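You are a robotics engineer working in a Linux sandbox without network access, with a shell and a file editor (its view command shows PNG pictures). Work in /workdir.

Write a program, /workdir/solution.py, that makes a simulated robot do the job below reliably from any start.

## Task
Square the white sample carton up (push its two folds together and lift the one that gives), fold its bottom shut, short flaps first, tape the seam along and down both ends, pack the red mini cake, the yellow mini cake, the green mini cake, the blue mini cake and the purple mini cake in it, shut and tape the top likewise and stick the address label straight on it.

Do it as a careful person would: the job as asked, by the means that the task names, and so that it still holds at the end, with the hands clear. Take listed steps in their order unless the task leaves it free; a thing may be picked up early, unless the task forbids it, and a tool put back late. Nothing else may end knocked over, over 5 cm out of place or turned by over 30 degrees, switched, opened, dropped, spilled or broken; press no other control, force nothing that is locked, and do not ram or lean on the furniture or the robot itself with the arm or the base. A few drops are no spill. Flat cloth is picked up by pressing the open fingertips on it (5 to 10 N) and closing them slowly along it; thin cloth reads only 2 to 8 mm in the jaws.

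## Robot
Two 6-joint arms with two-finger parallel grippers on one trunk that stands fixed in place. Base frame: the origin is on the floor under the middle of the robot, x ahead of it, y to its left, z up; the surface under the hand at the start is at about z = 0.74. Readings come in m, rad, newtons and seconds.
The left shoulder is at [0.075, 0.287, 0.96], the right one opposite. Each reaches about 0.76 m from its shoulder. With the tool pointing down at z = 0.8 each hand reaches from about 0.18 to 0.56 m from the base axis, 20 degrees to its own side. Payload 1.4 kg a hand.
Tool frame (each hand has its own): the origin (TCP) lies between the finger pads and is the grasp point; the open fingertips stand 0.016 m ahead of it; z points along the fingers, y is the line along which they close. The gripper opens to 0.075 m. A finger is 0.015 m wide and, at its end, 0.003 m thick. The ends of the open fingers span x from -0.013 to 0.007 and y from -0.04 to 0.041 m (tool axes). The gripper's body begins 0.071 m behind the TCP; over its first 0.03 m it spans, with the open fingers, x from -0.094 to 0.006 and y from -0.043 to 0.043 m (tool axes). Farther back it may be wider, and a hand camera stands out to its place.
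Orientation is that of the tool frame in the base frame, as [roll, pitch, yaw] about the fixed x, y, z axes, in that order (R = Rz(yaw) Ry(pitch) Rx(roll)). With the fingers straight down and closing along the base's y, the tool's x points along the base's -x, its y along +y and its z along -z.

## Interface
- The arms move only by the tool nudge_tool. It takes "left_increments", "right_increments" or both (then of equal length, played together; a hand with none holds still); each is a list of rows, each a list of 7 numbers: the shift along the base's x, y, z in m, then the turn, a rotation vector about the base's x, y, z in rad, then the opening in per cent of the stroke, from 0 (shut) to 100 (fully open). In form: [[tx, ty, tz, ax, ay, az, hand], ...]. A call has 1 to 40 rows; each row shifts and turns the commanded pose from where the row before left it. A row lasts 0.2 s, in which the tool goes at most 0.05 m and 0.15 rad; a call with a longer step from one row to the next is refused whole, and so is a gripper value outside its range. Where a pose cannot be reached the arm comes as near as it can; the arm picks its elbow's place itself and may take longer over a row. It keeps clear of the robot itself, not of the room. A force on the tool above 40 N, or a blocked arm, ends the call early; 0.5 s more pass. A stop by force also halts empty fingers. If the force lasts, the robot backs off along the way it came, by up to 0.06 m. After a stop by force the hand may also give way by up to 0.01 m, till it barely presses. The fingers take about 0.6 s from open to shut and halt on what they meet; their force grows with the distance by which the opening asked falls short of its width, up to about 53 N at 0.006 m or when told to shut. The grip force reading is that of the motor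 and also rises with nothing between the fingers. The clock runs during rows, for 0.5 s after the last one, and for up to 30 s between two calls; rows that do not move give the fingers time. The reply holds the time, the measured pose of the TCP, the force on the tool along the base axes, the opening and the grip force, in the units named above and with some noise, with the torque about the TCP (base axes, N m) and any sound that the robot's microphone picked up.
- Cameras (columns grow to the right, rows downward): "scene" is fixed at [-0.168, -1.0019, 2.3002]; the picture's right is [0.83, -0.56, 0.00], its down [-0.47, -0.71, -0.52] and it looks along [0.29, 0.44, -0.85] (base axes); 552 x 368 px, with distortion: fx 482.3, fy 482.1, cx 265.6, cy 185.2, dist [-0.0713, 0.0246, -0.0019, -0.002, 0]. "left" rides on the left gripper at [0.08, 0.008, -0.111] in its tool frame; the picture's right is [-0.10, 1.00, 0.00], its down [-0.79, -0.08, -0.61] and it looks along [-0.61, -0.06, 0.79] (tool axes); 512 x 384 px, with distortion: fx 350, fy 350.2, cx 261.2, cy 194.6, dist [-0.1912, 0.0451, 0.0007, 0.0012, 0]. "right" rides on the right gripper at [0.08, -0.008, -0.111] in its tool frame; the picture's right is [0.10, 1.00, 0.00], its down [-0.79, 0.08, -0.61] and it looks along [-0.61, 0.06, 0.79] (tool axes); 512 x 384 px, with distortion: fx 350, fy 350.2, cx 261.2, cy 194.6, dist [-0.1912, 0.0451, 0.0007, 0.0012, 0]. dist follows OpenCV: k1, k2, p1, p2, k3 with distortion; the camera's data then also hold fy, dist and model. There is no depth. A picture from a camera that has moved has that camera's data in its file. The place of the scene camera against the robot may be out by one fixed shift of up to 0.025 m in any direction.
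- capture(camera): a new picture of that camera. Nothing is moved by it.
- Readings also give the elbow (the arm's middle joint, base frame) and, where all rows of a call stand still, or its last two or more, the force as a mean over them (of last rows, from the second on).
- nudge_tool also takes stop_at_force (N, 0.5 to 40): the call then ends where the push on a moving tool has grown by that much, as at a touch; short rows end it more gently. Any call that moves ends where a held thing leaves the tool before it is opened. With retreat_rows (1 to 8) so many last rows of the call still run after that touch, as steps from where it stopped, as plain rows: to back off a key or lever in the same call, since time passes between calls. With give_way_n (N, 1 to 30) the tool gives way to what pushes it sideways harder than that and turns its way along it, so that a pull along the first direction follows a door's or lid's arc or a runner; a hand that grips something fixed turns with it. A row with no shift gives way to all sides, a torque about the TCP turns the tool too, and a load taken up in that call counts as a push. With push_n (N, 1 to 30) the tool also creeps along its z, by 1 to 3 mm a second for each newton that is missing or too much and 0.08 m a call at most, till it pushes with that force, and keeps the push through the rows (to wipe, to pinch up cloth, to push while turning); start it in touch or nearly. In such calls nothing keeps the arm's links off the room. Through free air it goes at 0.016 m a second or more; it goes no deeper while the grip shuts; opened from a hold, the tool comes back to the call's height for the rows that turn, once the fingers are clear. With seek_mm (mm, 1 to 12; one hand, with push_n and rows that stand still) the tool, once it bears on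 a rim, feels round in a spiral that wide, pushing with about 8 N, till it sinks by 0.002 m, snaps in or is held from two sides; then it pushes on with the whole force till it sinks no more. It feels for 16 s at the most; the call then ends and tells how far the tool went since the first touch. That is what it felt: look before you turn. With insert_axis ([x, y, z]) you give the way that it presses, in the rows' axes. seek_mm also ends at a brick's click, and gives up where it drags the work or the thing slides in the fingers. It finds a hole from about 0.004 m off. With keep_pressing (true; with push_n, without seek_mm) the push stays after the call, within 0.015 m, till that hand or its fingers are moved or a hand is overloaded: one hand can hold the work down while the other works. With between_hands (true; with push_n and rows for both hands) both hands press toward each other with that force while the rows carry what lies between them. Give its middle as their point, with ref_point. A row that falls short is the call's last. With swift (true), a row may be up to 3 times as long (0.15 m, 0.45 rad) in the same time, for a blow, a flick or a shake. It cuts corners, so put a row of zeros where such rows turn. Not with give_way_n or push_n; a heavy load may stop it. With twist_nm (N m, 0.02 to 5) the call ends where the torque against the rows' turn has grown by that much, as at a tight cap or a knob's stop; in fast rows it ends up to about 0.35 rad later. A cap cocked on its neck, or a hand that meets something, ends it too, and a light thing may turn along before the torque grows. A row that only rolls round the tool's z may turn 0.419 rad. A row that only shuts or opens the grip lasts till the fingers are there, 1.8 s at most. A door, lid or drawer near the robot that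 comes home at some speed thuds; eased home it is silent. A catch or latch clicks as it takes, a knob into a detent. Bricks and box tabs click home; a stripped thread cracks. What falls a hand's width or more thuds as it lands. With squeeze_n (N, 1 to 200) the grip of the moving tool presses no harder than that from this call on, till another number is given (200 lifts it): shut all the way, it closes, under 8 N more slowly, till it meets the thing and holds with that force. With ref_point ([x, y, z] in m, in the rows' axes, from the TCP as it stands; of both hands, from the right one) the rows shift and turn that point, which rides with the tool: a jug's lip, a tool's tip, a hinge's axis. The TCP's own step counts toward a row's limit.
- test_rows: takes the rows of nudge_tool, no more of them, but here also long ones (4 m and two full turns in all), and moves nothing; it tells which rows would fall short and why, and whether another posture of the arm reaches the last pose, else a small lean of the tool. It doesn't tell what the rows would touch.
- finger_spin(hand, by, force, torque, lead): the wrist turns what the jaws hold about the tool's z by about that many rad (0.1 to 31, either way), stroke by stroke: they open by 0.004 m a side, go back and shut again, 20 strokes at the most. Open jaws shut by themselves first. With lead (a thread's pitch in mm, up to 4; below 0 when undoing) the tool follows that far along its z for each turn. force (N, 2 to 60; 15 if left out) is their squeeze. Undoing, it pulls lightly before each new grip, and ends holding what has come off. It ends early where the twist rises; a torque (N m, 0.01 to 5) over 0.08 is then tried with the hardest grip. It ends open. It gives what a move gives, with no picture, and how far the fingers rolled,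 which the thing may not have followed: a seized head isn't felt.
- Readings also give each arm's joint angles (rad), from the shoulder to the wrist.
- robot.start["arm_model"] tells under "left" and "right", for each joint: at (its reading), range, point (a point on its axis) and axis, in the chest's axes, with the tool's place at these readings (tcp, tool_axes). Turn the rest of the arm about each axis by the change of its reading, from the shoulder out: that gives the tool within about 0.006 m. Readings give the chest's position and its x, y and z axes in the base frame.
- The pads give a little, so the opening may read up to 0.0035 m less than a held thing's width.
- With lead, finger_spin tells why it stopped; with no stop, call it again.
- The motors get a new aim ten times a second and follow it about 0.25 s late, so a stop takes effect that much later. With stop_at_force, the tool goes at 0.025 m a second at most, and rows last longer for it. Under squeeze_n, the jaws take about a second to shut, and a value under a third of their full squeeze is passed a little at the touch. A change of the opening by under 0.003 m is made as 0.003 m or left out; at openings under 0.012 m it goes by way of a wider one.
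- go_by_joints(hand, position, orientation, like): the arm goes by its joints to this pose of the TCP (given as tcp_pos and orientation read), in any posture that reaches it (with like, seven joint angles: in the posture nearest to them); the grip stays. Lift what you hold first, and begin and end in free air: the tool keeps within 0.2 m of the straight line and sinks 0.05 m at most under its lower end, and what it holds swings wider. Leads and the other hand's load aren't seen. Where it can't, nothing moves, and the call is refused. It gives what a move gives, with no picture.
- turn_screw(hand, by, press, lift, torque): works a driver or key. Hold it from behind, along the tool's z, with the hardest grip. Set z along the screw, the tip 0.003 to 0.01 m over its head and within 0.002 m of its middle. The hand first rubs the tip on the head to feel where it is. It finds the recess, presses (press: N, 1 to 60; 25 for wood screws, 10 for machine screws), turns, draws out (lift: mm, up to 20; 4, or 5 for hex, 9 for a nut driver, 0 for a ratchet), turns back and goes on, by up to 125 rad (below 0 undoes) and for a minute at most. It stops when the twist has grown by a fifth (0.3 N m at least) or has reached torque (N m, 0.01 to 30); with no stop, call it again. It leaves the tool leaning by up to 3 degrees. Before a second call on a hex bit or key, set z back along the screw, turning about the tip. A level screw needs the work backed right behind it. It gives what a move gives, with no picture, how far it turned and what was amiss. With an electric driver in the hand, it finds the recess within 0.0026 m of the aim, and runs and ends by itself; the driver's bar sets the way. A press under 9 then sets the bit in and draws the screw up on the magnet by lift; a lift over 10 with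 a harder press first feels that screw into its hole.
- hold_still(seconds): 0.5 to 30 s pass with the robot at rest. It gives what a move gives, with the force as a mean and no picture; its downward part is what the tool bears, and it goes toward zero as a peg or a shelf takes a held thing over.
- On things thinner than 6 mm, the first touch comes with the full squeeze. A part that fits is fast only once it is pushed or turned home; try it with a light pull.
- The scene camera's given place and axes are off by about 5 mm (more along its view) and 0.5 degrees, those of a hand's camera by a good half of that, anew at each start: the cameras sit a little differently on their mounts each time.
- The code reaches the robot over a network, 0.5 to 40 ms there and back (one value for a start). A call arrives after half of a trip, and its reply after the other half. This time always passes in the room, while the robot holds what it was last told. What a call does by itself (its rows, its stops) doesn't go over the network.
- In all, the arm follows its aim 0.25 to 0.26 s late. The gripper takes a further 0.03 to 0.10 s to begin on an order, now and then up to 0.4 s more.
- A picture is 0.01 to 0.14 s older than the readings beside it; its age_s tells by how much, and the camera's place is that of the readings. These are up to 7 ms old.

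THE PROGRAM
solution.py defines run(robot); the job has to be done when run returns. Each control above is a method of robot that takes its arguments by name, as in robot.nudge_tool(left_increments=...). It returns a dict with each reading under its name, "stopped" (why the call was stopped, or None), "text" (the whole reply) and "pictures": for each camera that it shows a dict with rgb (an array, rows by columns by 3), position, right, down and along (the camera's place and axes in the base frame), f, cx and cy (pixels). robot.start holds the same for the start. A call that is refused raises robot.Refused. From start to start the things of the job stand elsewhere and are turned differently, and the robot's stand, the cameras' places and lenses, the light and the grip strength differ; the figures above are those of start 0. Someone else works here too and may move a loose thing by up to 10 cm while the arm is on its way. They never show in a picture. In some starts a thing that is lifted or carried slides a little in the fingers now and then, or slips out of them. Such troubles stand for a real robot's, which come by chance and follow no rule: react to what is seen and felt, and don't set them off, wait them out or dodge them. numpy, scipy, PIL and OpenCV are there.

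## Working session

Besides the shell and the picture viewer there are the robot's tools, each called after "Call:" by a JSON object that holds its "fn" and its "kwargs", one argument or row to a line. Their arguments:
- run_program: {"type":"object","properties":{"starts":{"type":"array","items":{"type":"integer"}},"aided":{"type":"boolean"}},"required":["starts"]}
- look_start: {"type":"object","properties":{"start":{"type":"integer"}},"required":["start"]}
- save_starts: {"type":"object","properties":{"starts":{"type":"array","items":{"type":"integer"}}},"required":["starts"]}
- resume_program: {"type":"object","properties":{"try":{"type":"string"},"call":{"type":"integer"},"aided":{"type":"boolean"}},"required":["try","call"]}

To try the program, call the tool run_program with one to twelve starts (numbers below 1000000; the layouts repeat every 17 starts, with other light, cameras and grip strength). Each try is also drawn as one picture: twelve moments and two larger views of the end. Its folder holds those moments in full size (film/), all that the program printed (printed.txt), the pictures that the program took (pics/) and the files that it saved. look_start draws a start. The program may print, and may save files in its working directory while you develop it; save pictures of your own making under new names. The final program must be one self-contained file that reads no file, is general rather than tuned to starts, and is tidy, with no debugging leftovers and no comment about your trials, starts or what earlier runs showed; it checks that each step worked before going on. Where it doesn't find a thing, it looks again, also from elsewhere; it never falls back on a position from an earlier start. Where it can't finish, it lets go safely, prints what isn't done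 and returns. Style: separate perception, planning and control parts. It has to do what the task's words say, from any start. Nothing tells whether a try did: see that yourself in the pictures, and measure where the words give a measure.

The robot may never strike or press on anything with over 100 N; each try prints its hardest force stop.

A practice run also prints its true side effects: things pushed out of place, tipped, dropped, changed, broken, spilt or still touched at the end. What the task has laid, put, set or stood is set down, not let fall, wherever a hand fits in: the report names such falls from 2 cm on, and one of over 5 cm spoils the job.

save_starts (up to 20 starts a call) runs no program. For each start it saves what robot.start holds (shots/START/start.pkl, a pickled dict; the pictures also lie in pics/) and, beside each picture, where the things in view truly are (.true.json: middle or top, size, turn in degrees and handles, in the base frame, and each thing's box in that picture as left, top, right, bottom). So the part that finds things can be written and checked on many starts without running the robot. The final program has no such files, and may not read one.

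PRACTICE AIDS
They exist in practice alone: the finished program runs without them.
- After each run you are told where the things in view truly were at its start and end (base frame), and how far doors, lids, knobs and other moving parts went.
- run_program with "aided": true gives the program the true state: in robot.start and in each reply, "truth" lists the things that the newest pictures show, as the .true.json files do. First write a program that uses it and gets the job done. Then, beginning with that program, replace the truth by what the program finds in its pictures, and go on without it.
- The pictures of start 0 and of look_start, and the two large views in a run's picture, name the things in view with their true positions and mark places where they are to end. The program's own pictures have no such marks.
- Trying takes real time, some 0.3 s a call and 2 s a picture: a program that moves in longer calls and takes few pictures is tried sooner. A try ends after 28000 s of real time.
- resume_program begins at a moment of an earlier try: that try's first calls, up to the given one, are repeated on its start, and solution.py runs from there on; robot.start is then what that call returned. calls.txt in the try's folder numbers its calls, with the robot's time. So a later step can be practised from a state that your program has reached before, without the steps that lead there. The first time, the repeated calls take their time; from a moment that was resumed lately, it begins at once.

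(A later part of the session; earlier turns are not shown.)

Call:
{"fn": "run_program", "kwargs": {
  "starts": [402,403,404,410,411,425,442,419,420,421,427,428]
}}

```text
start 402: the program ran to its end; ended at 1465 s after 848 calls; force stops 0; side effects: none; picture: runs/107_start402/film.png
truly, at the start (base frame, m): mini cake middle [0.452, 0.166, 0.76], turned 175.0 degrees; white sample carton inside top [0.521, -0.252, 0.828], turned -117.0 degrees; mini cake middle [0.383, -0.078, 0.76], turned -116.0 degrees; mini cake middle [0.544, 0.041, 0.76], turned -102.0 degrees; mini cake middle [0.542, 0.13, 0.76], turned 67.0 degrees; mini cake middle [0.503, -0.052, 0.76], turned -178.0 degrees; address label middle [0.657, 0.004, 0.815], turned -111.0 degrees; white sample carton front bottom flap middle [0.477, -0.229, 0.742], turned to 0.0 degrees (shut 90.0, open 0.0); white sample carton left bottom flap middle [0.496, -0.2, 0.749], turned to 0.0 degrees (shut 90.0, open 0.0); white sample carton back bottom flap middle [0.4, -0.381, 0.752], turned to 0.0 degrees (shut 90.0, open 0.0); white sample carton right bottom flap middle [0.388, -0.414, 0.745], turned to -0.0 degrees (shut 90.0, open 0.0); white sample carton left wall middle [0.576, -0.24, 0.749], turned to 2.0 degrees (shut 90.0, open 0.0); white sample carton back wall middle [0.484, -0.423, 0.752], turned to 178.0 degrees (shut 90.0, open 0.0); white sample carton left top flap middle [0.656, -0.281, 0.749], turned to 0.0 degrees (shut 90.0, open 0.0)
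truly, at the end (base frame, m): white sample carton middle [0.522, -0.168, 0.792], turned -53.0 degrees; address label middle [0.445, -0.207, 0.845], turned -142.0 degrees; white sample carton back top flap middle [0.417, -0.245, 0.843], turned to 90.2 degrees (shut 90.0, open 0.0); white sample carton back wall middle [0.382, -0.271, 0.792], turned to 89.9 degrees (shut 90.0, open 0.0); white sample carton right top flap middle [0.499, -0.283, 0.839], turned to 90.0 degrees (shut 90.0, open 0.0); white sample carton left top flap middle [0.405, -0.156, 0.839], turned to 90.0 degrees (shut 90.0, open 0.0); white sample carton right wall middle [0.524, -0.317, 0.792], turned to 90.1 degrees (shut 90.0, open 0.0); white sample carton front top flap middle [0.487, -0.194, 0.843], turned to 90.2 degrees (shut 90.0, open 0.0)
truly, parts that move: white sample carton front bottom flap turns from 90 (shut) to 0 (open) degrees: 0 at the start, -53 to 90.3 on the way, 90 at the end; white sample carton left bottom flap turns from 90 (shut) to 0 (open) degrees: 0 at the start, 0 to 102 on the way, 89.7 at the end; white sample carton back bottom flap turns from 90 (shut) to 0 (open) degrees: 0 at the start, -52.4 to 90.3 on the way, 90 at the end; white sample carton right bottom flap turns from 90 (shut) to 0 (open) degrees: -0 at the start, -0.1 to 155.1 on the way, 89.7 at the end; white sample carton left wall turns from 90 (shut) to 0 (open) degrees: 2 at the start, 2 to 135 on the way, 90.1 at the end; white sample carton back wall turns from 90 (shut) to 0 (open) degrees: 178 at the start, 45 to 178 on the way, 89.9 at the end; white sample carton left top flap turns from 90 (shut) to 0 (open) degrees: 0 at the start, -2.6 to 102.1 on the way, 90 at the end; white sample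 carton front top flap turns from 90 (shut) to 0 (open) degrees: 0 at the start, -43 to 90.3 on the way, 90.2 at the end
Trouble: an arm was stopped: stopped in row 6 (right hand): the held thing left the tool; the commanded pose is now the measured one.
Trouble: there is no room or reach to take the tape gun.
The carton is packed, taped and labelled.

start 403: the program ran to its end; ended at 1426 s after 817 calls; force stops 0; side effects: none; picture: runs/107_start403/film.png
truly, at the start (base frame, m): white sample carton middle [0.446, -0.323, 0.742], turned -95.0 degrees; mini cake middle [0.437, 0.052, 0.76], turned 58.0 degrees; white sample carton inside top [0.402, -0.319, 0.828], turned -95.0 degrees; mini cake middle [0.365, -0.042, 0.76], turned -45.0 degrees; mini cake middle [0.357, -0.129, 0.76], turned -105.0 degrees; mini cake middle [0.522, 0.063, 0.76], turned 106.0 degrees; mini cake middle [0.452, -0.155, 0.76], turned -154.0 degrees; address label middle [0.603, -0.071, 0.815], turned -95.0 degrees; white sample carton left bottom flap middle [0.359, -0.281, 0.749], turned to 0.0 degrees (shut 90.0, open 0.0); white sample carton front bottom flap middle [0.352, -0.315, 0.742], turned to 0.0 degrees (shut 90.0, open 0.0); white sample carton left wall middle [0.449, -0.288, 0.749], turned to 2.0 degrees (shut 90.0, open 0.0); white sample carton back bottom flap middle [0.338, -0.485, 0.752], turned to 0.0 degrees (shut 90.0, open 0.0); white sample carton left top flap middle [0.539, -0.296, 0.749], turned to 0.0 degrees (shut 90.0, open 0.0); white sample carton front top flap middle [0.539, -0.331, 0.742], turned to 0.0 degrees (shut 90.0, open 0.0); white sample carton back wall middle [0.432, -0.492, 0.752], turned to 178.0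 degrees (shut 90.0, open 0.0); white sample carton back top flap middle [0.525, -0.5, 0.752], turned to 0.0 degrees (shut 90.0, open 0.0)
truly, at the end (base frame, m): white sample carton middle [0.507, -0.175, 0.792], turned -54.0 degrees; address label middle [0.427, -0.211, 0.845], turned -143.0 degrees; white sample carton back top flap middle [0.402, -0.252, 0.843], turned to 90.2 degrees (shut 90.0, open 0.0); white sample carton back wall middle [0.367, -0.278, 0.792], turned to 90.1 degrees (shut 90.0, open 0.0); white sample carton right top flap middle [0.483, -0.29, 0.839], turned to 90.0 degrees (shut 90.0, open 0.0); white sample carton left top flap middle [0.39, -0.163, 0.839], turned to 90.0 degrees (shut 90.0, open 0.0); white sample carton right wall middle [0.509, -0.325, 0.792], turned to 89.9 degrees (shut 90.0, open 0.0); white sample carton front top flap middle [0.472, -0.2, 0.843], turned to 90.2 degrees (shut 90.0, open 0.0)
truly, parts that move: white sample carton left bottom flap turns from 90 (shut) to 0 (open) degrees: 0 at the start, 0 to 97.7 on the way, 89.7 at the end; white sample carton front bottom flap turns from 90 (shut) to 0 (open) degrees: 0 at the start, -52.6 to 90.3 on the way, 90 at the end; white sample carton left wall turns from 90 (shut) to 0 (open) degrees: 2 at the start, 2 to 135 on the way, 89.9 at the end; white sample carton back bottom flap turns from 90 (shut) to 0 (open) degrees: 0 at the start, -42.3 to 90.3 on the way, 90 at the end; white sample carton left top flap turns from 90 (shut) to 0 (open) degrees: 0 at the start, -0.1 to 98.4 on the way, 90 at the end; white sample carton front top flap turns from 90 (shut) to 0 (open) degrees: 0 at the start, -51.6 to 90.3 on the way, 90.2 at the end; white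 sample carton back wall turns from 90 (shut) to 0 (open) degrees: 178 at the start, 45 to 178 on the way, 90.1 at the end; white sample carton back top flap turns from 90 (shut) to 0 (open) degrees: 0 at the start, -52.4 to 90.3 on the way, 90.2 at the end
The carton is packed, taped and labelled.

start 404: the program ran to its end; ended at 1378 s after 795 calls; force stops 0; side effects: none; picture: runs/107_start404/film.png
truly, at the start (base frame, m): white sample carton middle [0.473, -0.188, 0.742], turned -48.0 degrees; mini cake middle [0.328, 0.249, 0.76], turned -118.0 degrees; white sample carton inside top [0.44, -0.218, 0.828], turned -48.0 degrees; mini cake middle [0.347, 0.112, 0.76], turned -173.0 degrees; mini cake middle [0.371, -0.016, 0.76], turned -100.0 degrees; mini cake middle [0.434, 0.143, 0.76], turned -108.0 degrees; mini cake middle [0.534, 0.058, 0.76], turned 6.0 degrees; address label middle [0.604, 0.176, 0.815], turned -66.0 degrees; white sample carton left bottom flap middle [0.383, -0.222, 0.749], turned to 0.0 degrees (shut 90.0, open 0.0); white sample carton left wall middle [0.45, -0.162, 0.749], turned to 2.0 degrees (shut 90.0, open 0.0); white sample carton front bottom flap middle [0.403, -0.251, 0.742], turned to 0.0 degrees (shut 90.0, open 0.0); white sample carton left top flap middle [0.516, -0.101, 0.749], turned to 0.0 degrees (shut 90.0, open 0.0); white sample carton front top flap middle [0.543, -0.125, 0.742], turned to 0.0 degrees (shut 90.0, open 0.0); label feeder middle [0.627, 0.187, 0.777], turned -66.0 degrees; white sample carton back bottom flap middle [0.517, -0.377, 0.752], turned to 0.0 degrees (shut 90.0, open 0.0); white sample carton back wall middle [0.587, -0.314, 0.752], turned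 to 178.0 degrees (shut 90.0, open 0.0)
truly, at the end (base frame, m): white sample carton middle [0.528, -0.168, 0.792], turned -56.0 degrees; address label middle [0.445, -0.199, 0.845], turned -145.0 degrees; white sample carton back top flap middle [0.419, -0.241, 0.843], turned to 90.2 degrees (shut 90.0, open 0.0); white sample carton back wall middle [0.383, -0.265, 0.792], turned to 90.2 degrees (shut 90.0, open 0.0); white sample carton right top flap middle [0.499, -0.282, 0.839], turned to 90.0 degrees (shut 90.0, open 0.0); white sample carton left top flap middle [0.412, -0.151, 0.839], turned to 90.0 degrees (shut 90.0, open 0.0); white sample carton right wall middle [0.523, -0.318, 0.792], turned to 89.8 degrees (shut 90.0, open 0.0); white sample carton front top flap middle [0.492, -0.192, 0.843], turned to 90.2 degrees (shut 90.0, open 0.0)
truly, parts that move: white sample carton left bottom flap turns from 90 (shut) to 0 (open) degrees: 0 at the start, -0.7 to 103.6 on the way, 89.7 at the end; white sample carton left wall turns from 90 (shut) to 0 (open) degrees: 2 at the start, 2 to 135 on the way, 89.8 at the end; white sample carton front bottom flap turns from 90 (shut) to 0 (open) degrees: 0 at the start, -53.8 to 90.3 on the way, 90 at the end; white sample carton left top flap turns from 90 (shut) to 0 (open) degrees: 0 at the start, -0.7 to 103.9 on the way, 90 at the end; white sample carton front top flap turns from 90 (shut) to 0 (open) degrees: 0 at the start, -43.6 to 90.3 on the way, 90.2 at the end; white sample carton back bottom flap turns from 90 (shut) to 0 (open) degrees: 0 at the start, -52.1 to 90.3 on the way, 90 at the end; white sample carton back wall turns from 90 (shut) to 0 (open) degrees: 178 at the start, 45 to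 178 on the way, 90.2 at the end; white sample carton right bottom flap turns from 90 (shut) to 0 (open) degrees: -0 at the start, -1.5 to 149.9 on the way, 89.7 at the end
The carton is packed, taped and labelled.

start 410: the program ran to its end; ended at 1369 s after 772 calls; force stops 0; side effects: none; picture: runs/107_start410/film.png
truly, at the start (base frame, m): white sample carton middle [0.429, -0.158, 0.742], turned -62.0 degrees; mini cake middle [0.357, 0.211, 0.76], turned 75.0 degrees; white sample carton inside top [0.389, -0.179, 0.828], turned -62.0 degrees; mini cake middle [0.449, 0.257, 0.76], turned 110.0 degrees; mini cake middle [0.302, 0.042, 0.76], turned 172.0 degrees; mini cake middle [0.493, 0.066, 0.76], turned 116.0 degrees; mini cake middle [0.385, 0.06, 0.76], turned -89.0 degrees; address label middle [0.599, 0.064, 0.815], turned -105.0 degrees; white sample carton left bottom flap middle [0.333, -0.169, 0.749], turned to 0.0 degrees (shut 90.0, open 0.0); white sample carton left wall middle [0.412, -0.127, 0.749], turned to 2.0 degrees (shut 90.0, open 0.0); white sample carton front bottom flap middle [0.346, -0.202, 0.742], turned to 0.0 degrees (shut 90.0, open 0.0); white sample carton left top flap middle [0.492, -0.085, 0.749], turned to 0.0 degrees (shut 90.0, open 0.0); white sample carton front top flap middle [0.512, -0.114, 0.742], turned to 0.0 degrees (shut 90.0, open 0.0); white sample carton back bottom flap middle [0.425, -0.352, 0.752], turned to 0.0 degrees (shut 90.0, open 0.0); white sample carton back wall middle [0.508, -0.308, 0.752], turned to 178.0 degrees (shut 90.0, open 0.0); white sample carton right bottom flap middle [0.445, -0.381, 0.745], turned to -0.0 degrees (shut 90.0, open 0.0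)
truly, at the end (base frame, m): white sample carton middle [0.52, -0.173, 0.792], turned -54.0 degrees; address label middle [0.442, -0.21, 0.845], turned -141.0 degrees; white sample carton back top flap middle [0.415, -0.249, 0.843], turned to 90.2 degrees (shut 90.0, open 0.0); white sample carton back wall middle [0.38, -0.275, 0.792], turned to 89.9 degrees (shut 90.0, open 0.0); white sample carton right top flap middle [0.497, -0.287, 0.839], turned to 90.0 degrees (shut 90.0, open 0.0); white sample carton left top flap middle [0.404, -0.16, 0.839], turned to 90.0 degrees (shut 90.0, open 0.0); white sample carton right wall middle [0.522, -0.322, 0.792], turned to 90.1 degrees (shut 90.0, open 0.0); white sample carton front top flap middle [0.486, -0.198, 0.843], turned to 90.2 degrees (shut 90.0, open 0.0)
truly, parts that move: white sample carton left bottom flap turns from 90 (shut) to 0 (open) degrees: 0 at the start, 0 to 103.6 on the way, 89.7 at the end; white sample carton left wall turns from 90 (shut) to 0 (open) degrees: 2 at the start, 2 to 135 on the way, 90.1 at the end; white sample carton front bottom flap turns from 90 (shut) to 0 (open) degrees: 0 at the start, -53.8 to 90.3 on the way, 90 at the end; white sample carton left top flap turns from 90 (shut) to 0 (open) degrees: 0 at the start, -0.7 to 101.7 on the way, 90 at the end; white sample carton front top flap turns from 90 (shut) to 0 (open) degrees: 0 at the start, -52.6 to 90.3 on the way, 90.2 at the end; white sample carton back bottom flap turns from 90 (shut) to 0 (open) degrees: 0 at the start, -42.7 to 90.3 on the way, 90 at the end; white sample carton back wall turns from 90 (shut) to 0 (open) degrees: 178 at the start, 45 to 178 on the way, 89.9 at the end; white sample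 carton right bottom flap turns from 90 (shut) to 0 (open) degrees: -0 at the start, -0.1 to 150.7 on the way, 89.7 at the end
Trouble: the carton has not tipped over.
The carton is packed, taped and labelled.

start 411: the program ran to its end; ended at 1304 s after 712 calls; force stops 0; side effects: none; picture: runs/107_start411/film.png
truly, at the start (base frame, m): white sample carton middle [0.372, -0.214, 0.742], turned -88.0 degrees; mini cake middle [0.294, 0.19, 0.76], turned 18.0 degrees; white sample carton inside top [0.327, -0.216, 0.828], turned -88.0 degrees; mini cake middle [0.327, 0.031, 0.76], turned -106.0 degrees; mini cake middle [0.42, -0.016, 0.76], turned -171.0 degrees; mini cake middle [0.541, -0.087, 0.76], turned 9.0 degrees; mini cake middle [0.376, 0.221, 0.76], turned -108.0 degrees; address label middle [0.537, 0.071, 0.815], turned -88.0 degrees; white sample carton left wall middle [0.37, -0.179, 0.749], turned to 2.0 degrees (shut 90.0, open 0.0); white sample carton left top flap middle [0.46, -0.175, 0.749], turned to 0.0 degrees (shut 90.0, open 0.0); white sample carton left bottom flap middle [0.28, -0.183, 0.749], turned to 0.0 degrees (shut 90.0, open 0.0); white sample carton front top flap middle [0.465, -0.21, 0.742], turned to 0.0 degrees (shut 90.0, open 0.0); white sample carton front bottom flap middle [0.278, -0.218, 0.742], turned to 0.0 degrees (shut 90.0, open 0.0); white sample carton back wall middle [0.379, -0.384, 0.752], turned to 178.0 degrees (shut 90.0, open 0.0); white sample carton back top flap middle [0.473, -0.38, 0.752], turned to 0.0 degrees (shut 90.0, open 0.0); white sample carton back bottom flap middle [0.285, -0.388, 0.752], turned to 0.0 degrees (shut 90.0, open 0.0)
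truly, at the end (base frame, m): white sample carton middle [0.517, -0.175, 0.792], turned -55.0 degrees; address label middle [0.439, -0.208, 0.845], turned -143.0 degrees; white sample carton back top flap middle [0.41, -0.249, 0.843], turned to 90.2 degrees (shut 90.0, open 0.0); white sample carton back wall middle [0.375, -0.274, 0.792], turned to 89.9 degrees (shut 90.0, open 0.0); white sample carton right top flap middle [0.491, -0.289, 0.839], turned to 90.0 degrees (shut 90.0, open 0.0); white sample carton left top flap middle [0.401, -0.16, 0.839], turned to 90.0 degrees (shut 90.0, open 0.0); white sample carton right wall middle [0.516, -0.324, 0.792], turned to 90.1 degrees (shut 90.0, open 0.0); white sample carton front top flap middle [0.482, -0.2, 0.843], turned to 90.3 degrees (shut 90.0, open 0.0); red tape gun middle [0.458, -0.619, 0.769], turned 12.0 degrees
truly, parts that move: white sample carton left wall turns from 90 (shut) to 0 (open) degrees: 2 at the start, 2 to 135 on the way, 90.1 at the end; white sample carton left top flap turns from 90 (shut) to 0 (open) degrees: 0 at the start, -0.5 to 100.4 on the way, 90 at the end; white sample carton left bottom flap turns from 90 (shut) to 0 (open) degrees: 0 at the start, 0 to 100.1 on the way, 89.7 at the end; white sample carton front top flap turns from 90 (shut) to 0 (open) degrees: 0 at the start, -52.9 to 90.3 on the way, 90.3 at the end; white sample carton front bottom flap turns from 90 (shut) to 0 (open) degrees: 0 at the start, -52.8 to 90.3 on the way, 90 at the end; white sample carton back wall turns from 90 (shut) to 0 (open) degrees: 178 at the start, 45 to 178 on the way, 89.9 at the end; white sample carton back top flap turns from 90 (shut) to 0 (open) degrees: 0 at the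 start, -52.5 to 90.3 on the way, 90.2 at the end; white sample carton back bottom flap turns from 90 (shut) to 0 (open) degrees: 0 at the start, -42.7 to 90.3 on the way, 90 at the end
The carton is packed, taped and labelled.

start 425: the program ran to its end; ended at 1243 s after 684 calls; force stops 0; side effects: none; picture: runs/107_start425/film.png
truly, at the start (base frame, m): white sample carton middle [0.352, -0.234, 0.742], turned -110.0 degrees; mini cake middle [0.302, 0.277, 0.76], turned -38.0 degrees; white sample carton inside top [0.311, -0.218, 0.828], turned -110.0 degrees; mini cake middle [0.262, 0.041, 0.76], turned -45.0 degrees; mini cake middle [0.376, -0.052, 0.76], turned 84.0 degrees; mini cake middle [0.437, 0.163, 0.76], turned -39.0 degrees; mini cake middle [0.333, 0.132, 0.76], turned -127.0 degrees; address label middle [0.555, -0.042, 0.815], turned -113.0 degrees; white sample carton left wall middle [0.365, -0.201, 0.749], turned to 2.0 degrees (shut 90.0, open 0.0); white sample carton left bottom flap middle [0.28, -0.17, 0.749], turned to 0.0 degrees (shut 90.0, open 0.0); white sample carton front bottom flap middle [0.264, -0.201, 0.742], turned to 0.0 degrees (shut 90.0, open 0.0); white sample carton left top flap middle [0.449, -0.232, 0.749], turned to 0.0 degrees (shut 90.0, open 0.0); white sample carton front top flap middle [0.44, -0.267, 0.742], turned to 0.0 degrees (shut 90.0, open 0.0); white sample carton back wall middle [0.293, -0.393, 0.752], turned to 178.0 degrees (shut 90.0, open 0.0); label feeder middle [0.579, -0.052, 0.777], turned -113.0 degrees; white sample carton back bottom flap middle [0.205, -0.36, 0.752], turned to 0.0 degrees (shut 90.0, open 0.0)
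truly, at the end (base frame, m): white sample carton middle [0.509, -0.168, 0.792], turned -53.0 degrees; address label middle [0.433, -0.207, 0.845], turned -143.0 degrees; white sample carton back top flap middle [0.405, -0.246, 0.843], turned to 90.2 degrees (shut 90.0, open 0.0); white sample carton back wall middle [0.37, -0.272, 0.792], turned to 90.2 degrees (shut 90.0, open 0.0); white sample carton right top flap middle [0.487, -0.283, 0.839], turned to 90.0 degrees (shut 90.0, open 0.0); red tape gun middle [0.399, -0.649, 0.769], turned 3.0 degrees; white sample carton left top flap middle [0.392, -0.157, 0.839], turned to 90.0 degrees (shut 90.0, open 0.0); white sample carton right wall middle [0.512, -0.318, 0.792], turned to 89.8 degrees (shut 90.0, open 0.0); white sample carton front top flap middle [0.474, -0.194, 0.843], turned to 90.3 degrees (shut 90.0, open 0.0)
truly, parts that move: white sample carton left wall turns from 90 (shut) to 0 (open) degrees: 2 at the start, 2 to 135 on the way, 89.8 at the end; white sample carton left bottom flap turns from 90 (shut) to 0 (open) degrees: 0 at the start, -0.2 to 96.5 on the way, 89.7 at the end; white sample carton front bottom flap turns from 90 (shut) to 0 (open) degrees: 0 at the start, -52.7 to 90.3 on the way, 90 at the end; white sample carton left top flap turns from 90 (shut) to 0 (open) degrees: 0 at the start, -2 to 100.3 on the way, 90 at the end; white sample carton front top flap turns from 90 (shut) to 0 (open) degrees: 0 at the start, -51.8 to 90.3 on the way, 90.3 at the end; white sample carton back wall turns from 90 (shut) to 0 (open) degrees: 178 at the start, 45 to 178 on the way, 90.2 at the end; white sample carton back bottom flap turns from 90 (shut) to 0 (open) degrees: 0 at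 the start, -42.5 to 90.3 on the way, 90 at the end; white sample carton right wall turns from 90 (shut) to 0 (open) degrees: 2 at the start, 2 to 135 on the way, 89.8 at the end
The carton is packed, taped and labelled.

start 442: the program ran to its end; ended at 1353 s after 745 calls; force stops 0; side effects: none; picture: runs/107_start442/film.png
truly, at the start (base frame, m): white sample carton middle [0.352, -0.234, 0.742], turned -110.0 degrees; mini cake middle [0.302, 0.277, 0.76], turned -38.0 degrees; white sample carton inside top [0.311, -0.218, 0.828], turned -110.0 degrees; mini cake middle [0.262, 0.041, 0.76], turned -45.0 degrees; mini cake middle [0.376, -0.052, 0.76], turned 84.0 degrees; mini cake middle [0.437, 0.163, 0.76], turned -39.0 degrees; mini cake middle [0.333, 0.132, 0.76], turned -127.0 degrees; address label middle [0.555, -0.042, 0.815], turned -113.0 degrees; white sample carton left bottom flap middle [0.28, -0.17, 0.749], turned to 0.0 degrees (shut 90.0, open 0.0); white sample carton front bottom flap middle [0.264, -0.201, 0.742], turned to 0.0 degrees (shut 90.0, open 0.0); white sample carton left wall middle [0.365, -0.201, 0.749], turned to 2.0 degrees (shut 90.0, open 0.0); white sample carton left top flap middle [0.449, -0.232, 0.749], turned to 0.0 degrees (shut 90.0, open 0.0); white sample carton back bottom flap middle [0.205, -0.36, 0.752], turned to 0.0 degrees (shut 90.0, open 0.0); white sample carton front top flap middle [0.44, -0.267, 0.742], turned to 0.0 degrees (shut 90.0, open 0.0); label feeder middle [0.579, -0.052, 0.777], turned -113.0 degrees; white sample carton back wall middle [0.293, -0.393, 0.752], turned to 178.0 degrees (shut 90.0, open 0.0)
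truly, at the end (base frame, m): white sample carton middle [0.506, -0.173, 0.792], turned -54.0 degrees; address label middle [0.43, -0.21, 0.845], turned -143.0 degrees; white sample carton back top flap middle [0.401, -0.25, 0.843], turned to 90.2 degrees (shut 90.0, open 0.0); white sample carton back wall middle [0.366, -0.275, 0.792], turned to 90.1 degrees (shut 90.0, open 0.0); white sample carton right top flap middle [0.482, -0.288, 0.839], turned to 90.0 degrees (shut 90.0, open 0.0); red tape gun middle [0.395, -0.649, 0.769], turned 2.0 degrees; white sample carton left top flap middle [0.39, -0.16, 0.839], turned to 90.0 degrees (shut 90.0, open 0.0); white sample carton right wall middle [0.508, -0.323, 0.792], turned to 89.9 degrees (shut 90.0, open 0.0); white sample carton front top flap middle [0.471, -0.198, 0.843], turned to 90.2 degrees (shut 90.0, open 0.0)
truly, parts that move: white sample carton left bottom flap turns from 90 (shut) to 0 (open) degrees: 0 at the start, -0.7 to 101.7 on the way, 89.7 at the end; white sample carton front bottom flap turns from 90 (shut) to 0 (open) degrees: 0 at the start, -53 to 90.3 on the way, 90 at the end; white sample carton left wall turns from 90 (shut) to 0 (open) degrees: 2 at the start, 2 to 134.7 on the way, 89.9 at the end; white sample carton left top flap turns from 90 (shut) to 0 (open) degrees: 0 at the start, -1.5 to 101 on the way, 90 at the end; white sample carton back bottom flap turns from 90 (shut) to 0 (open) degrees: 0 at the start, -42.6 to 90.3 on the way, 90 at the end; white sample carton front top flap turns from 90 (shut) to 0 (open) degrees: 0 at the start, -52.7 to 90.3 on the way, 90.2 at the end; white sample carton back wall turns from 90 (shut) to 0 (open) degrees: 178 at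 the start, 45.3 to 178 on the way, 90.1 at the end; white sample carton back top flap turns from 90 (shut) to 0 (open) degrees: 0 at the start, -52.4 to 90.3 on the way, 90.2 at the end
The carton is packed, taped and labelled.

start 419: the program ran to its end; ended at 1380 s after 774 calls; force stops 0; side effects: none; picture: runs/107_start419/film.png
truly, at the start (base frame, m): mini cake middle [0.452, 0.166, 0.76], turned 175.0 degrees; white sample carton inside top [0.521, -0.252, 0.828], turned -117.0 degrees; mini cake middle [0.383, -0.078, 0.76], turned -116.0 degrees; mini cake middle [0.544, 0.041, 0.76], turned -102.0 degrees; mini cake middle [0.542, 0.13, 0.76], turned 67.0 degrees; mini cake middle [0.503, -0.052, 0.76], turned -178.0 degrees; address label middle [0.657, 0.004, 0.815], turned -111.0 degrees; white sample carton front bottom flap middle [0.477, -0.229, 0.742], turned to 0.0 degrees (shut 90.0, open 0.0); white sample carton left bottom flap middle [0.496, -0.2, 0.749], turned to 0.0 degrees (shut 90.0, open 0.0); white sample carton back bottom flap middle [0.4, -0.381, 0.752], turned to 0.0 degrees (shut 90.0, open 0.0); white sample carton right bottom flap middle [0.388, -0.414, 0.745], turned to -0.0 degrees (shut 90.0, open 0.0); white sample carton left wall middle [0.576, -0.24, 0.749], turned to 2.0 degrees (shut 90.0, open 0.0); white sample carton back wall middle [0.484, -0.423, 0.752], turned to 178.0 degrees (shut 90.0, open 0.0); white sample carton right wall middle [0.468, -0.455, 0.745], turned to 2.0 degrees (shut 90.0, open 0.0); white sample carton left top flap middle [0.656, -0.281, 0.749], turned to 0.0 degrees (shut 90.0, open 0.0); white sample carton front top flap middle [0.644, -0.314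, 0.742], turned to 0.0 degrees (shut 90.0, open 0.0)
truly, at the end (base frame, m): white sample carton middle [0.522, -0.171, 0.792], turned -53.0 degrees; address label middle [0.444, -0.209, 0.845], turned -141.0 degrees; white sample carton back top flap middle [0.417, -0.248, 0.843], turned to 90.2 degrees (shut 90.0, open 0.0); white sample carton back wall middle [0.383, -0.274, 0.792], turned to 90.0 degrees (shut 90.0, open 0.0); white sample carton right top flap middle [0.5, -0.285, 0.839], turned to 90.0 degrees (shut 90.0, open 0.0); white sample carton left top flap middle [0.405, -0.159, 0.839], turned to 90.0 degrees (shut 90.0, open 0.0); white sample carton right wall middle [0.525, -0.32, 0.792], turned to 90.0 degrees (shut 90.0, open 0.0); white sample carton front top flap middle [0.488, -0.197, 0.843], turned to 90.2 degrees (shut 90.0, open 0.0)
truly, parts that move: white sample carton front bottom flap turns from 90 (shut) to 0 (open) degrees: 0 at the start, -53.2 to 90.3 on the way, 90 at the end; white sample carton left bottom flap turns from 90 (shut) to 0 (open) degrees: 0 at the start, 0 to 105.3 on the way, 89.7 at the end; white sample carton back bottom flap turns from 90 (shut) to 0 (open) degrees: 0 at the start, -52.4 to 90.3 on the way, 90 at the end; white sample carton right bottom flap turns from 90 (shut) to 0 (open) degrees: -0 at the start, -0 to 150.3 on the way, 89.7 at the end; white sample carton left wall turns from 90 (shut) to 0 (open) degrees: 2 at the start, 2 to 135 on the way, 90 at the end; white sample carton back wall turns from 90 (shut) to 0 (open) degrees: 178 at the start, 45 to 178 on the way, 90 at the end; white sample carton right wall turns from 90 (shut) to 0 (open) degrees: 2 at the start, 2 to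 135 on the way, 90 at the end; white sample carton left top flap turns from 90 (shut) to 0 (open) degrees: 0 at the start, -0.5 to 103.5 on the way, 90 at the end
The carton is packed, taped and labelled.

start 420: the program ran to its end; ended at 1450 s after 848 calls; force stops 0; side effects: none; picture: runs/107_start420/film.png
truly, at the start (base frame, m): white sample carton middle [0.446, -0.323, 0.742], turned -95.0 degrees; mini cake middle [0.437, 0.052, 0.76], turned 58.0 degrees; white sample carton inside top [0.402, -0.319, 0.828], turned -95.0 degrees; mini cake middle [0.365, -0.042, 0.76], turned -45.0 degrees; mini cake middle [0.357, -0.129, 0.76], turned -105.0 degrees; mini cake middle [0.522, 0.063, 0.76], turned 106.0 degrees; mini cake middle [0.452, -0.155, 0.76], turned -154.0 degrees; address label middle [0.603, -0.071, 0.815], turned -95.0 degrees; white sample carton left bottom flap middle [0.359, -0.281, 0.749], turned to 0.0 degrees (shut 90.0, open 0.0); white sample carton front bottom flap middle [0.352, -0.315, 0.742], turned to 0.0 degrees (shut 90.0, open 0.0); white sample carton left wall middle [0.449, -0.288, 0.749], turned to 2.0 degrees (shut 90.0, open 0.0); white sample carton back bottom flap middle [0.338, -0.485, 0.752], turned to 0.0 degrees (shut 90.0, open 0.0); white sample carton back wall middle [0.432, -0.492, 0.752], turned to 178.0 degrees (shut 90.0, open 0.0); white sample carton left top flap middle [0.539, -0.296, 0.749], turned to 0.0 degrees (shut 90.0, open 0.0); white sample carton front top flap middle [0.539, -0.331, 0.742], turned to 0.0 degrees (shut 90.0, open 0.0); white sample carton back top flap middle [0.525, -0.5, 0.752], turned to 0.0 degrees (shut 90.0, open 0.0)
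truly, at the end (base frame, m): white sample carton middle [0.515, -0.18, 0.792], turned -54.0 degrees; address label middle [0.43, -0.21, 0.845], turned -143.0 degrees; white sample carton back top flap middle [0.409, -0.256, 0.843], turned to 90.2 degrees (shut 90.0, open 0.0); white sample carton back wall middle [0.373, -0.281, 0.792], turned to 89.9 degrees (shut 90.0, open 0.0); white sample carton right top flap middle [0.49, -0.295, 0.839], turned to 90.0 degrees (shut 90.0, open 0.0); white sample carton left top flap middle [0.398, -0.167, 0.839], turned to 90.0 degrees (shut 90.0, open 0.0); white sample carton right wall middle [0.515, -0.33, 0.792], turned to 90.1 degrees (shut 90.0, open 0.0); white sample carton front top flap middle [0.48, -0.206, 0.843], turned to 90.2 degrees (shut 90.0, open 0.0)
truly, parts that move: white sample carton left bottom flap turns from 90 (shut) to 0 (open) degrees: 0 at the start, -0.3 to 97.3 on the way, 89.7 at the end; white sample carton front bottom flap turns from 90 (shut) to 0 (open) degrees: 0 at the start, -52.9 to 90.3 on the way, 90 at the end; white sample carton left wall turns from 90 (shut) to 0 (open) degrees: 2 at the start, 2 to 135 on the way, 90.1 at the end; white sample carton back bottom flap turns from 90 (shut) to 0 (open) degrees: 0 at the start, -42.7 to 90.3 on the way, 90 at the end; white sample carton back wall turns from 90 (shut) to 0 (open) degrees: 178 at the start, 45 to 178 on the way, 89.9 at the end; white sample carton left top flap turns from 90 (shut) to 0 (open) degrees: 0 at the start, 0 to 98.1 on the way, 90 at the end; white sample carton front top flap turns from 90 (shut) to 0 (open) degrees: 0 at the start, -51.9 to 90.3 on the way, 90.2 at the end; white sample carton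 back top flap turns from 90 (shut) to 0 (open) degrees: 0 at the start, -53 to 90.3 on the way, 90.2 at the end
Trouble: an arm was stopped: stopped in row 1 (right hand): the held thing left the tool; the commanded pose is now the measured one.
The carton is packed, taped and labelled.

start 421: the program ran to its end; ended at 1309 s after 753 calls; force stops 0; side effects: none; picture: runs/107_start421/film.png
truly, at the start (base frame, m): white sample carton middle [0.473, -0.188, 0.742], turned -48.0 degrees; mini cake middle [0.328, 0.249, 0.76], turned -118.0 degrees; white sample carton inside top [0.44, -0.218, 0.828], turned -48.0 degrees; mini cake middle [0.347, 0.112, 0.76], turned -173.0 degrees; mini cake middle [0.371, -0.016, 0.76], turned -100.0 degrees; mini cake middle [0.434, 0.143, 0.76], turned -108.0 degrees; mini cake middle [0.534, 0.058, 0.76], turned 6.0 degrees; address label middle [0.604, 0.176, 0.815], turned -66.0 degrees; white sample carton left bottom flap middle [0.383, -0.222, 0.749], turned to 0.0 degrees (shut 90.0, open 0.0); white sample carton left wall middle [0.45, -0.162, 0.749], turned to 2.0 degrees (shut 90.0, open 0.0); white sample carton front bottom flap middle [0.403, -0.251, 0.742], turned to 0.0 degrees (shut 90.0, open 0.0); white sample carton left top flap middle [0.516, -0.101, 0.749], turned to 0.0 degrees (shut 90.0, open 0.0); white sample carton front top flap middle [0.543, -0.125, 0.742], turned to 0.0 degrees (shut 90.0, open 0.0); label feeder middle [0.627, 0.187, 0.777], turned -66.0 degrees; white sample carton back bottom flap middle [0.517, -0.377, 0.752], turned to 0.0 degrees (shut 90.0, open 0.0); white sample carton back wall middle [0.587, -0.314, 0.752], turned to 178.0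 degrees (shut 90.0, open 0.0)
truly, at the end (base frame, m): white sample carton middle [0.522, -0.157, 0.792], turned -55.0 degrees; address label middle [0.441, -0.197, 0.845], turned -143.0 degrees; white sample carton back top flap middle [0.416, -0.233, 0.843], turned to 90.2 degrees (shut 90.0, open 0.0); white sample carton back wall middle [0.381, -0.258, 0.792], turned to 90.2 degrees (shut 90.0, open 0.0); white sample carton right top flap middle [0.497, -0.271, 0.839], turned to 89.9 degrees (shut 90.0, open 0.0); white sample carton left top flap middle [0.406, -0.143, 0.839], turned to 89.9 degrees (shut 90.0, open 0.0); white sample carton right wall middle [0.522, -0.306, 0.792], turned to 89.8 degrees (shut 90.0, open 0.0); white sample carton front top flap middle [0.487, -0.182, 0.843], turned to 90.1 degrees (shut 90.0, open 0.0)
truly, parts that move: white sample carton left bottom flap turns from 90 (shut) to 0 (open) degrees: 0 at the start, -1 to 103 on the way, 89.7 at the end; white sample carton left wall turns from 90 (shut) to 0 (open) degrees: 2 at the start, 2 to 135 on the way, 89.8 at the end; white sample carton front bottom flap turns from 90 (shut) to 0 (open) degrees: 0 at the start, -54.2 to 90.3 on the way, 90 at the end; white sample carton left top flap turns from 90 (shut) to 0 (open) degrees: 0 at the start, -1.3 to 104.3 on the way, 89.9 at the end; white sample carton front top flap turns from 90 (shut) to 0 (open) degrees: 0 at the start, -42 to 90.3 on the way, 90.1 at the end; white sample carton back bottom flap turns from 90 (shut) to 0 (open) degrees: 0 at the start, -51.2 to 90.3 on the way, 90 at the end; white sample carton back wall turns from 90 (shut) to 0 (open) degrees: 178 at the start, 45 to 178 on the way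, 90.2 at the end; white sample carton back top flap turns from 90 (shut) to 0 (open) degrees: 0 at the start, -53.6 to 90.3 on the way, 90.2 at the end
The carton is packed, taped and labelled.

start 427: the program ran to its end; ended at 1310 s after 744 calls; force stops 0; side effects: none; picture: runs/107_start427/film.png
truly, at the start (base frame, m): white sample carton middle [0.429, -0.158, 0.742], turned -62.0 degrees; mini cake middle [0.357, 0.211, 0.76], turned 75.0 degrees; white sample carton inside top [0.389, -0.179, 0.828], turned -62.0 degrees; mini cake middle [0.449, 0.257, 0.76], turned 110.0 degrees; mini cake middle [0.302, 0.042, 0.76], turned 172.0 degrees; mini cake middle [0.493, 0.066, 0.76], turned 116.0 degrees; mini cake middle [0.385, 0.06, 0.76], turned -89.0 degrees; address label middle [0.599, 0.064, 0.815], turned -105.0 degrees; white sample carton left bottom flap middle [0.333, -0.169, 0.749], turned to 0.0 degrees (shut 90.0, open 0.0); white sample carton front bottom flap middle [0.346, -0.202, 0.742], turned to 0.0 degrees (shut 90.0, open 0.0); white sample carton left wall middle [0.412, -0.127, 0.749], turned to 2.0 degrees (shut 90.0, open 0.0); white sample carton left top flap middle [0.492, -0.085, 0.749], turned to 0.0 degrees (shut 90.0, open 0.0); white sample carton front top flap middle [0.512, -0.114, 0.742], turned to 0.0 degrees (shut 90.0, open 0.0); white sample carton back bottom flap middle [0.425, -0.352, 0.752], turned to 0.0 degrees (shut 90.0, open 0.0); white sample carton back wall middle [0.508, -0.308, 0.752], turned to 178.0 degrees (shut 90.0, open 0.0); white sample carton back top flap middle [0.591, -0.264, 0.752], turned to 0.0 degrees (shut 90.0, open 0.0)
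truly, at the end (base frame, m): white sample carton middle [0.526, -0.167, 0.792], turned -53.0 degrees; address label middle [0.448, -0.205, 0.845], turned -142.0 degrees; white sample carton back top flap middle [0.421, -0.245, 0.843], turned to 90.2 degrees (shut 90.0, open 0.0); white sample carton back wall middle [0.387, -0.27, 0.792], turned to 90.1 degrees (shut 90.0, open 0.0); white sample carton right top flap middle [0.503, -0.282, 0.839], turned to 90.0 degrees (shut 90.0, open 0.0); white sample carton left top flap middle [0.409, -0.155, 0.839], turned to 90.0 degrees (shut 90.0, open 0.0); white sample carton right wall middle [0.529, -0.316, 0.792], turned to 89.9 degrees (shut 90.0, open 0.0); white sample carton front top flap middle [0.491, -0.192, 0.843], turned to 90.3 degrees (shut 90.0, open 0.0)
truly, parts that move: white sample carton left bottom flap turns from 90 (shut) to 0 (open) degrees: 0 at the start, 0 to 102 on the way, 89.7 at the end; white sample carton front bottom flap turns from 90 (shut) to 0 (open) degrees: 0 at the start, -53.6 to 90.3 on the way, 90 at the end; white sample carton left wall turns from 90 (shut) to 0 (open) degrees: 2 at the start, 2 to 135 on the way, 89.9 at the end; white sample carton left top flap turns from 90 (shut) to 0 (open) degrees: 0 at the start, -0.6 to 102.6 on the way, 90 at the end; white sample carton front top flap turns from 90 (shut) to 0 (open) degrees: 0 at the start, -52.8 to 90.3 on the way, 90.3 at the end; white sample carton back bottom flap turns from 90 (shut) to 0 (open) degrees: 0 at the start, -42.6 to 90.3 on the way, 90 at the end; white sample carton back wall turns from 90 (shut) to 0 (open) degrees: 178 at the start, 45 to 178 on the way, 90.1 at the end; white sample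 carton back top flap turns from 90 (shut) to 0 (open) degrees: 0 at the start, -53.2 to 90.3 on the way, 90.2 at the end
The carton is packed, taped and labelled.

start 428: the program ran to its end; ended at 1349 s after 756 calls; force stops 0; side effects: none; picture: runs/107_start428/film.png
truly, at the start (base frame, m): white sample carton middle [0.372, -0.214, 0.742], turned -88.0 degrees; mini cake middle [0.294, 0.19, 0.76], turned 18.0 degrees; white sample carton inside top [0.327, -0.216, 0.828], turned -88.0 degrees; mini cake middle [0.327, 0.031, 0.76], turned -106.0 degrees; mini cake middle [0.42, -0.016, 0.76], turned -171.0 degrees; mini cake middle [0.541, -0.087, 0.76], turned 9.0 degrees; mini cake middle [0.376, 0.221, 0.76], turned -108.0 degrees; address label middle [0.537, 0.071, 0.815], turned -88.0 degrees; white sample carton left bottom flap middle [0.28, -0.183, 0.749], turned to 0.0 degrees (shut 90.0, open 0.0); white sample carton front bottom flap middle [0.278, -0.218, 0.742], turned to 0.0 degrees (shut 90.0, open 0.0); white sample carton left wall middle [0.37, -0.179, 0.749], turned to 2.0 degrees (shut 90.0, open 0.0); white sample carton left top flap middle [0.46, -0.175, 0.749], turned to 0.0 degrees (shut 90.0, open 0.0); white sample carton front top flap middle [0.465, -0.21, 0.742], turned to 0.0 degrees (shut 90.0, open 0.0); white sample carton back bottom flap middle [0.285, -0.388, 0.752], turned to 0.0 degrees (shut 90.0, open 0.0); white sample carton back wall middle [0.379, -0.384, 0.752], turned to 178.0 degrees (shut 90.0, open 0.0); white sample carton back top flap middle [0.473, -0.38, 0.752], turned to 0.0 degrees (shut 90.0, open 0.0)
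truly, at the end (base frame, m): white sample carton middle [0.515, -0.166, 0.792], turned -53.0 degrees; address label middle [0.438, -0.203, 0.845], turned -142.0 degrees; white sample carton back top flap middle [0.411, -0.245, 0.843], turned to 90.2 degrees (shut 90.0, open 0.0); white sample carton back wall middle [0.376, -0.271, 0.792], turned to 90.5 degrees (shut 90.0, open 0.0); white sample carton right top flap middle [0.492, -0.281, 0.839], turned to 90.0 degrees (shut 90.0, open 0.0); white sample carton left top flap middle [0.399, -0.155, 0.839], turned to 90.0 degrees (shut 90.0, open 0.0); white sample carton right wall middle [0.518, -0.316, 0.792], turned to 89.5 degrees (shut 90.0, open 0.0); red tape gun middle [0.456, -0.626, 0.769], turned 12.0 degrees; white sample carton front top flap middle [0.48, -0.192, 0.843], turned to 90.3 degrees (shut 90.0, open 0.0)
truly, parts that move: white sample carton left bottom flap turns from 90 (shut) to 0 (open) degrees: 0 at the start, 0 to 99.5 on the way, 89.7 at the end; white sample carton front bottom flap turns from 90 (shut) to 0 (open) degrees: 0 at the start, -53 to 90.3 on the way, 90 at the end; white sample carton left wall turns from 90 (shut) to 0 (open) degrees: 2 at the start, 2 to 135 on the way, 89.5 at the end; white sample carton left top flap turns from 90 (shut) to 0 (open) degrees: 0 at the start, 0 to 99.7 on the way, 90 at the end; white sample carton front top flap turns from 90 (shut) to 0 (open) degrees: 0 at the start, -52.9 to 90.3 on the way, 90.3 at the end; white sample carton back bottom flap turns from 90 (shut) to 0 (open) degrees: 0 at the start, -43.3 to 90.3 on the way, 90 at the end; white sample carton back wall turns from 90 (shut) to 0 (open) degrees: 178 at the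 start, 45 to 178 on the way, 90.5 at the end; white sample carton back top flap turns from 90 (shut) to 0 (open) degrees: 0 at the start, -52.5 to 90.3 on the way, 90.2 at the end
Trouble: an arm was stopped: stopped in row 3 (right hand): the held thing left the tool; the commanded pose is now the measured one.
The carton is packed, taped and labelled.
```

```bash
cd /workdir/dev; ./py proof.py 107 /workdir/tmp/p1.png 402 403 404 410 411 425; ./py proof.py 107 /workdir/tmp/p2.png 442 419 420 421 427 428; grep -n "left the tool\|Slipped\|def take_gun\|def lift_gun\|def check_seat\|def recover\|def put_gun\|def tape" *.py | grep -v "^x\|^old"
```

```text
402 2 [416, 830]
403 2 [398, 801]
404 2 [378, 774]
410 2 [339, 755]
411 2 [341, 719]
425 2 [322, 690]
442 2 [359, 753]
419 2 [372, 753]
420 2 [422, 831]
421 2 [361, 731]
427 2 [335, 725]
428 2 [351, 737]
control.py:184:            if sliding and "left the tool" in str(stop):
drive.py:84:    def tape(s,grip):
drive.py:98:    def check_seat(s,a,b,g):
drive.py:104:    def recover(s):
finders.py:334:def taped_share(carton, evidences, first, last):
finders.py:339:def taped_depth(carton, evidences, side):
job.py:353:    def tape(self, grip):
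worker.py:170:    def recover(self):
worker.py:238:    def check_seat(self, before, after, grip):
worker.py:242:    def take_gun(self, grip):
```

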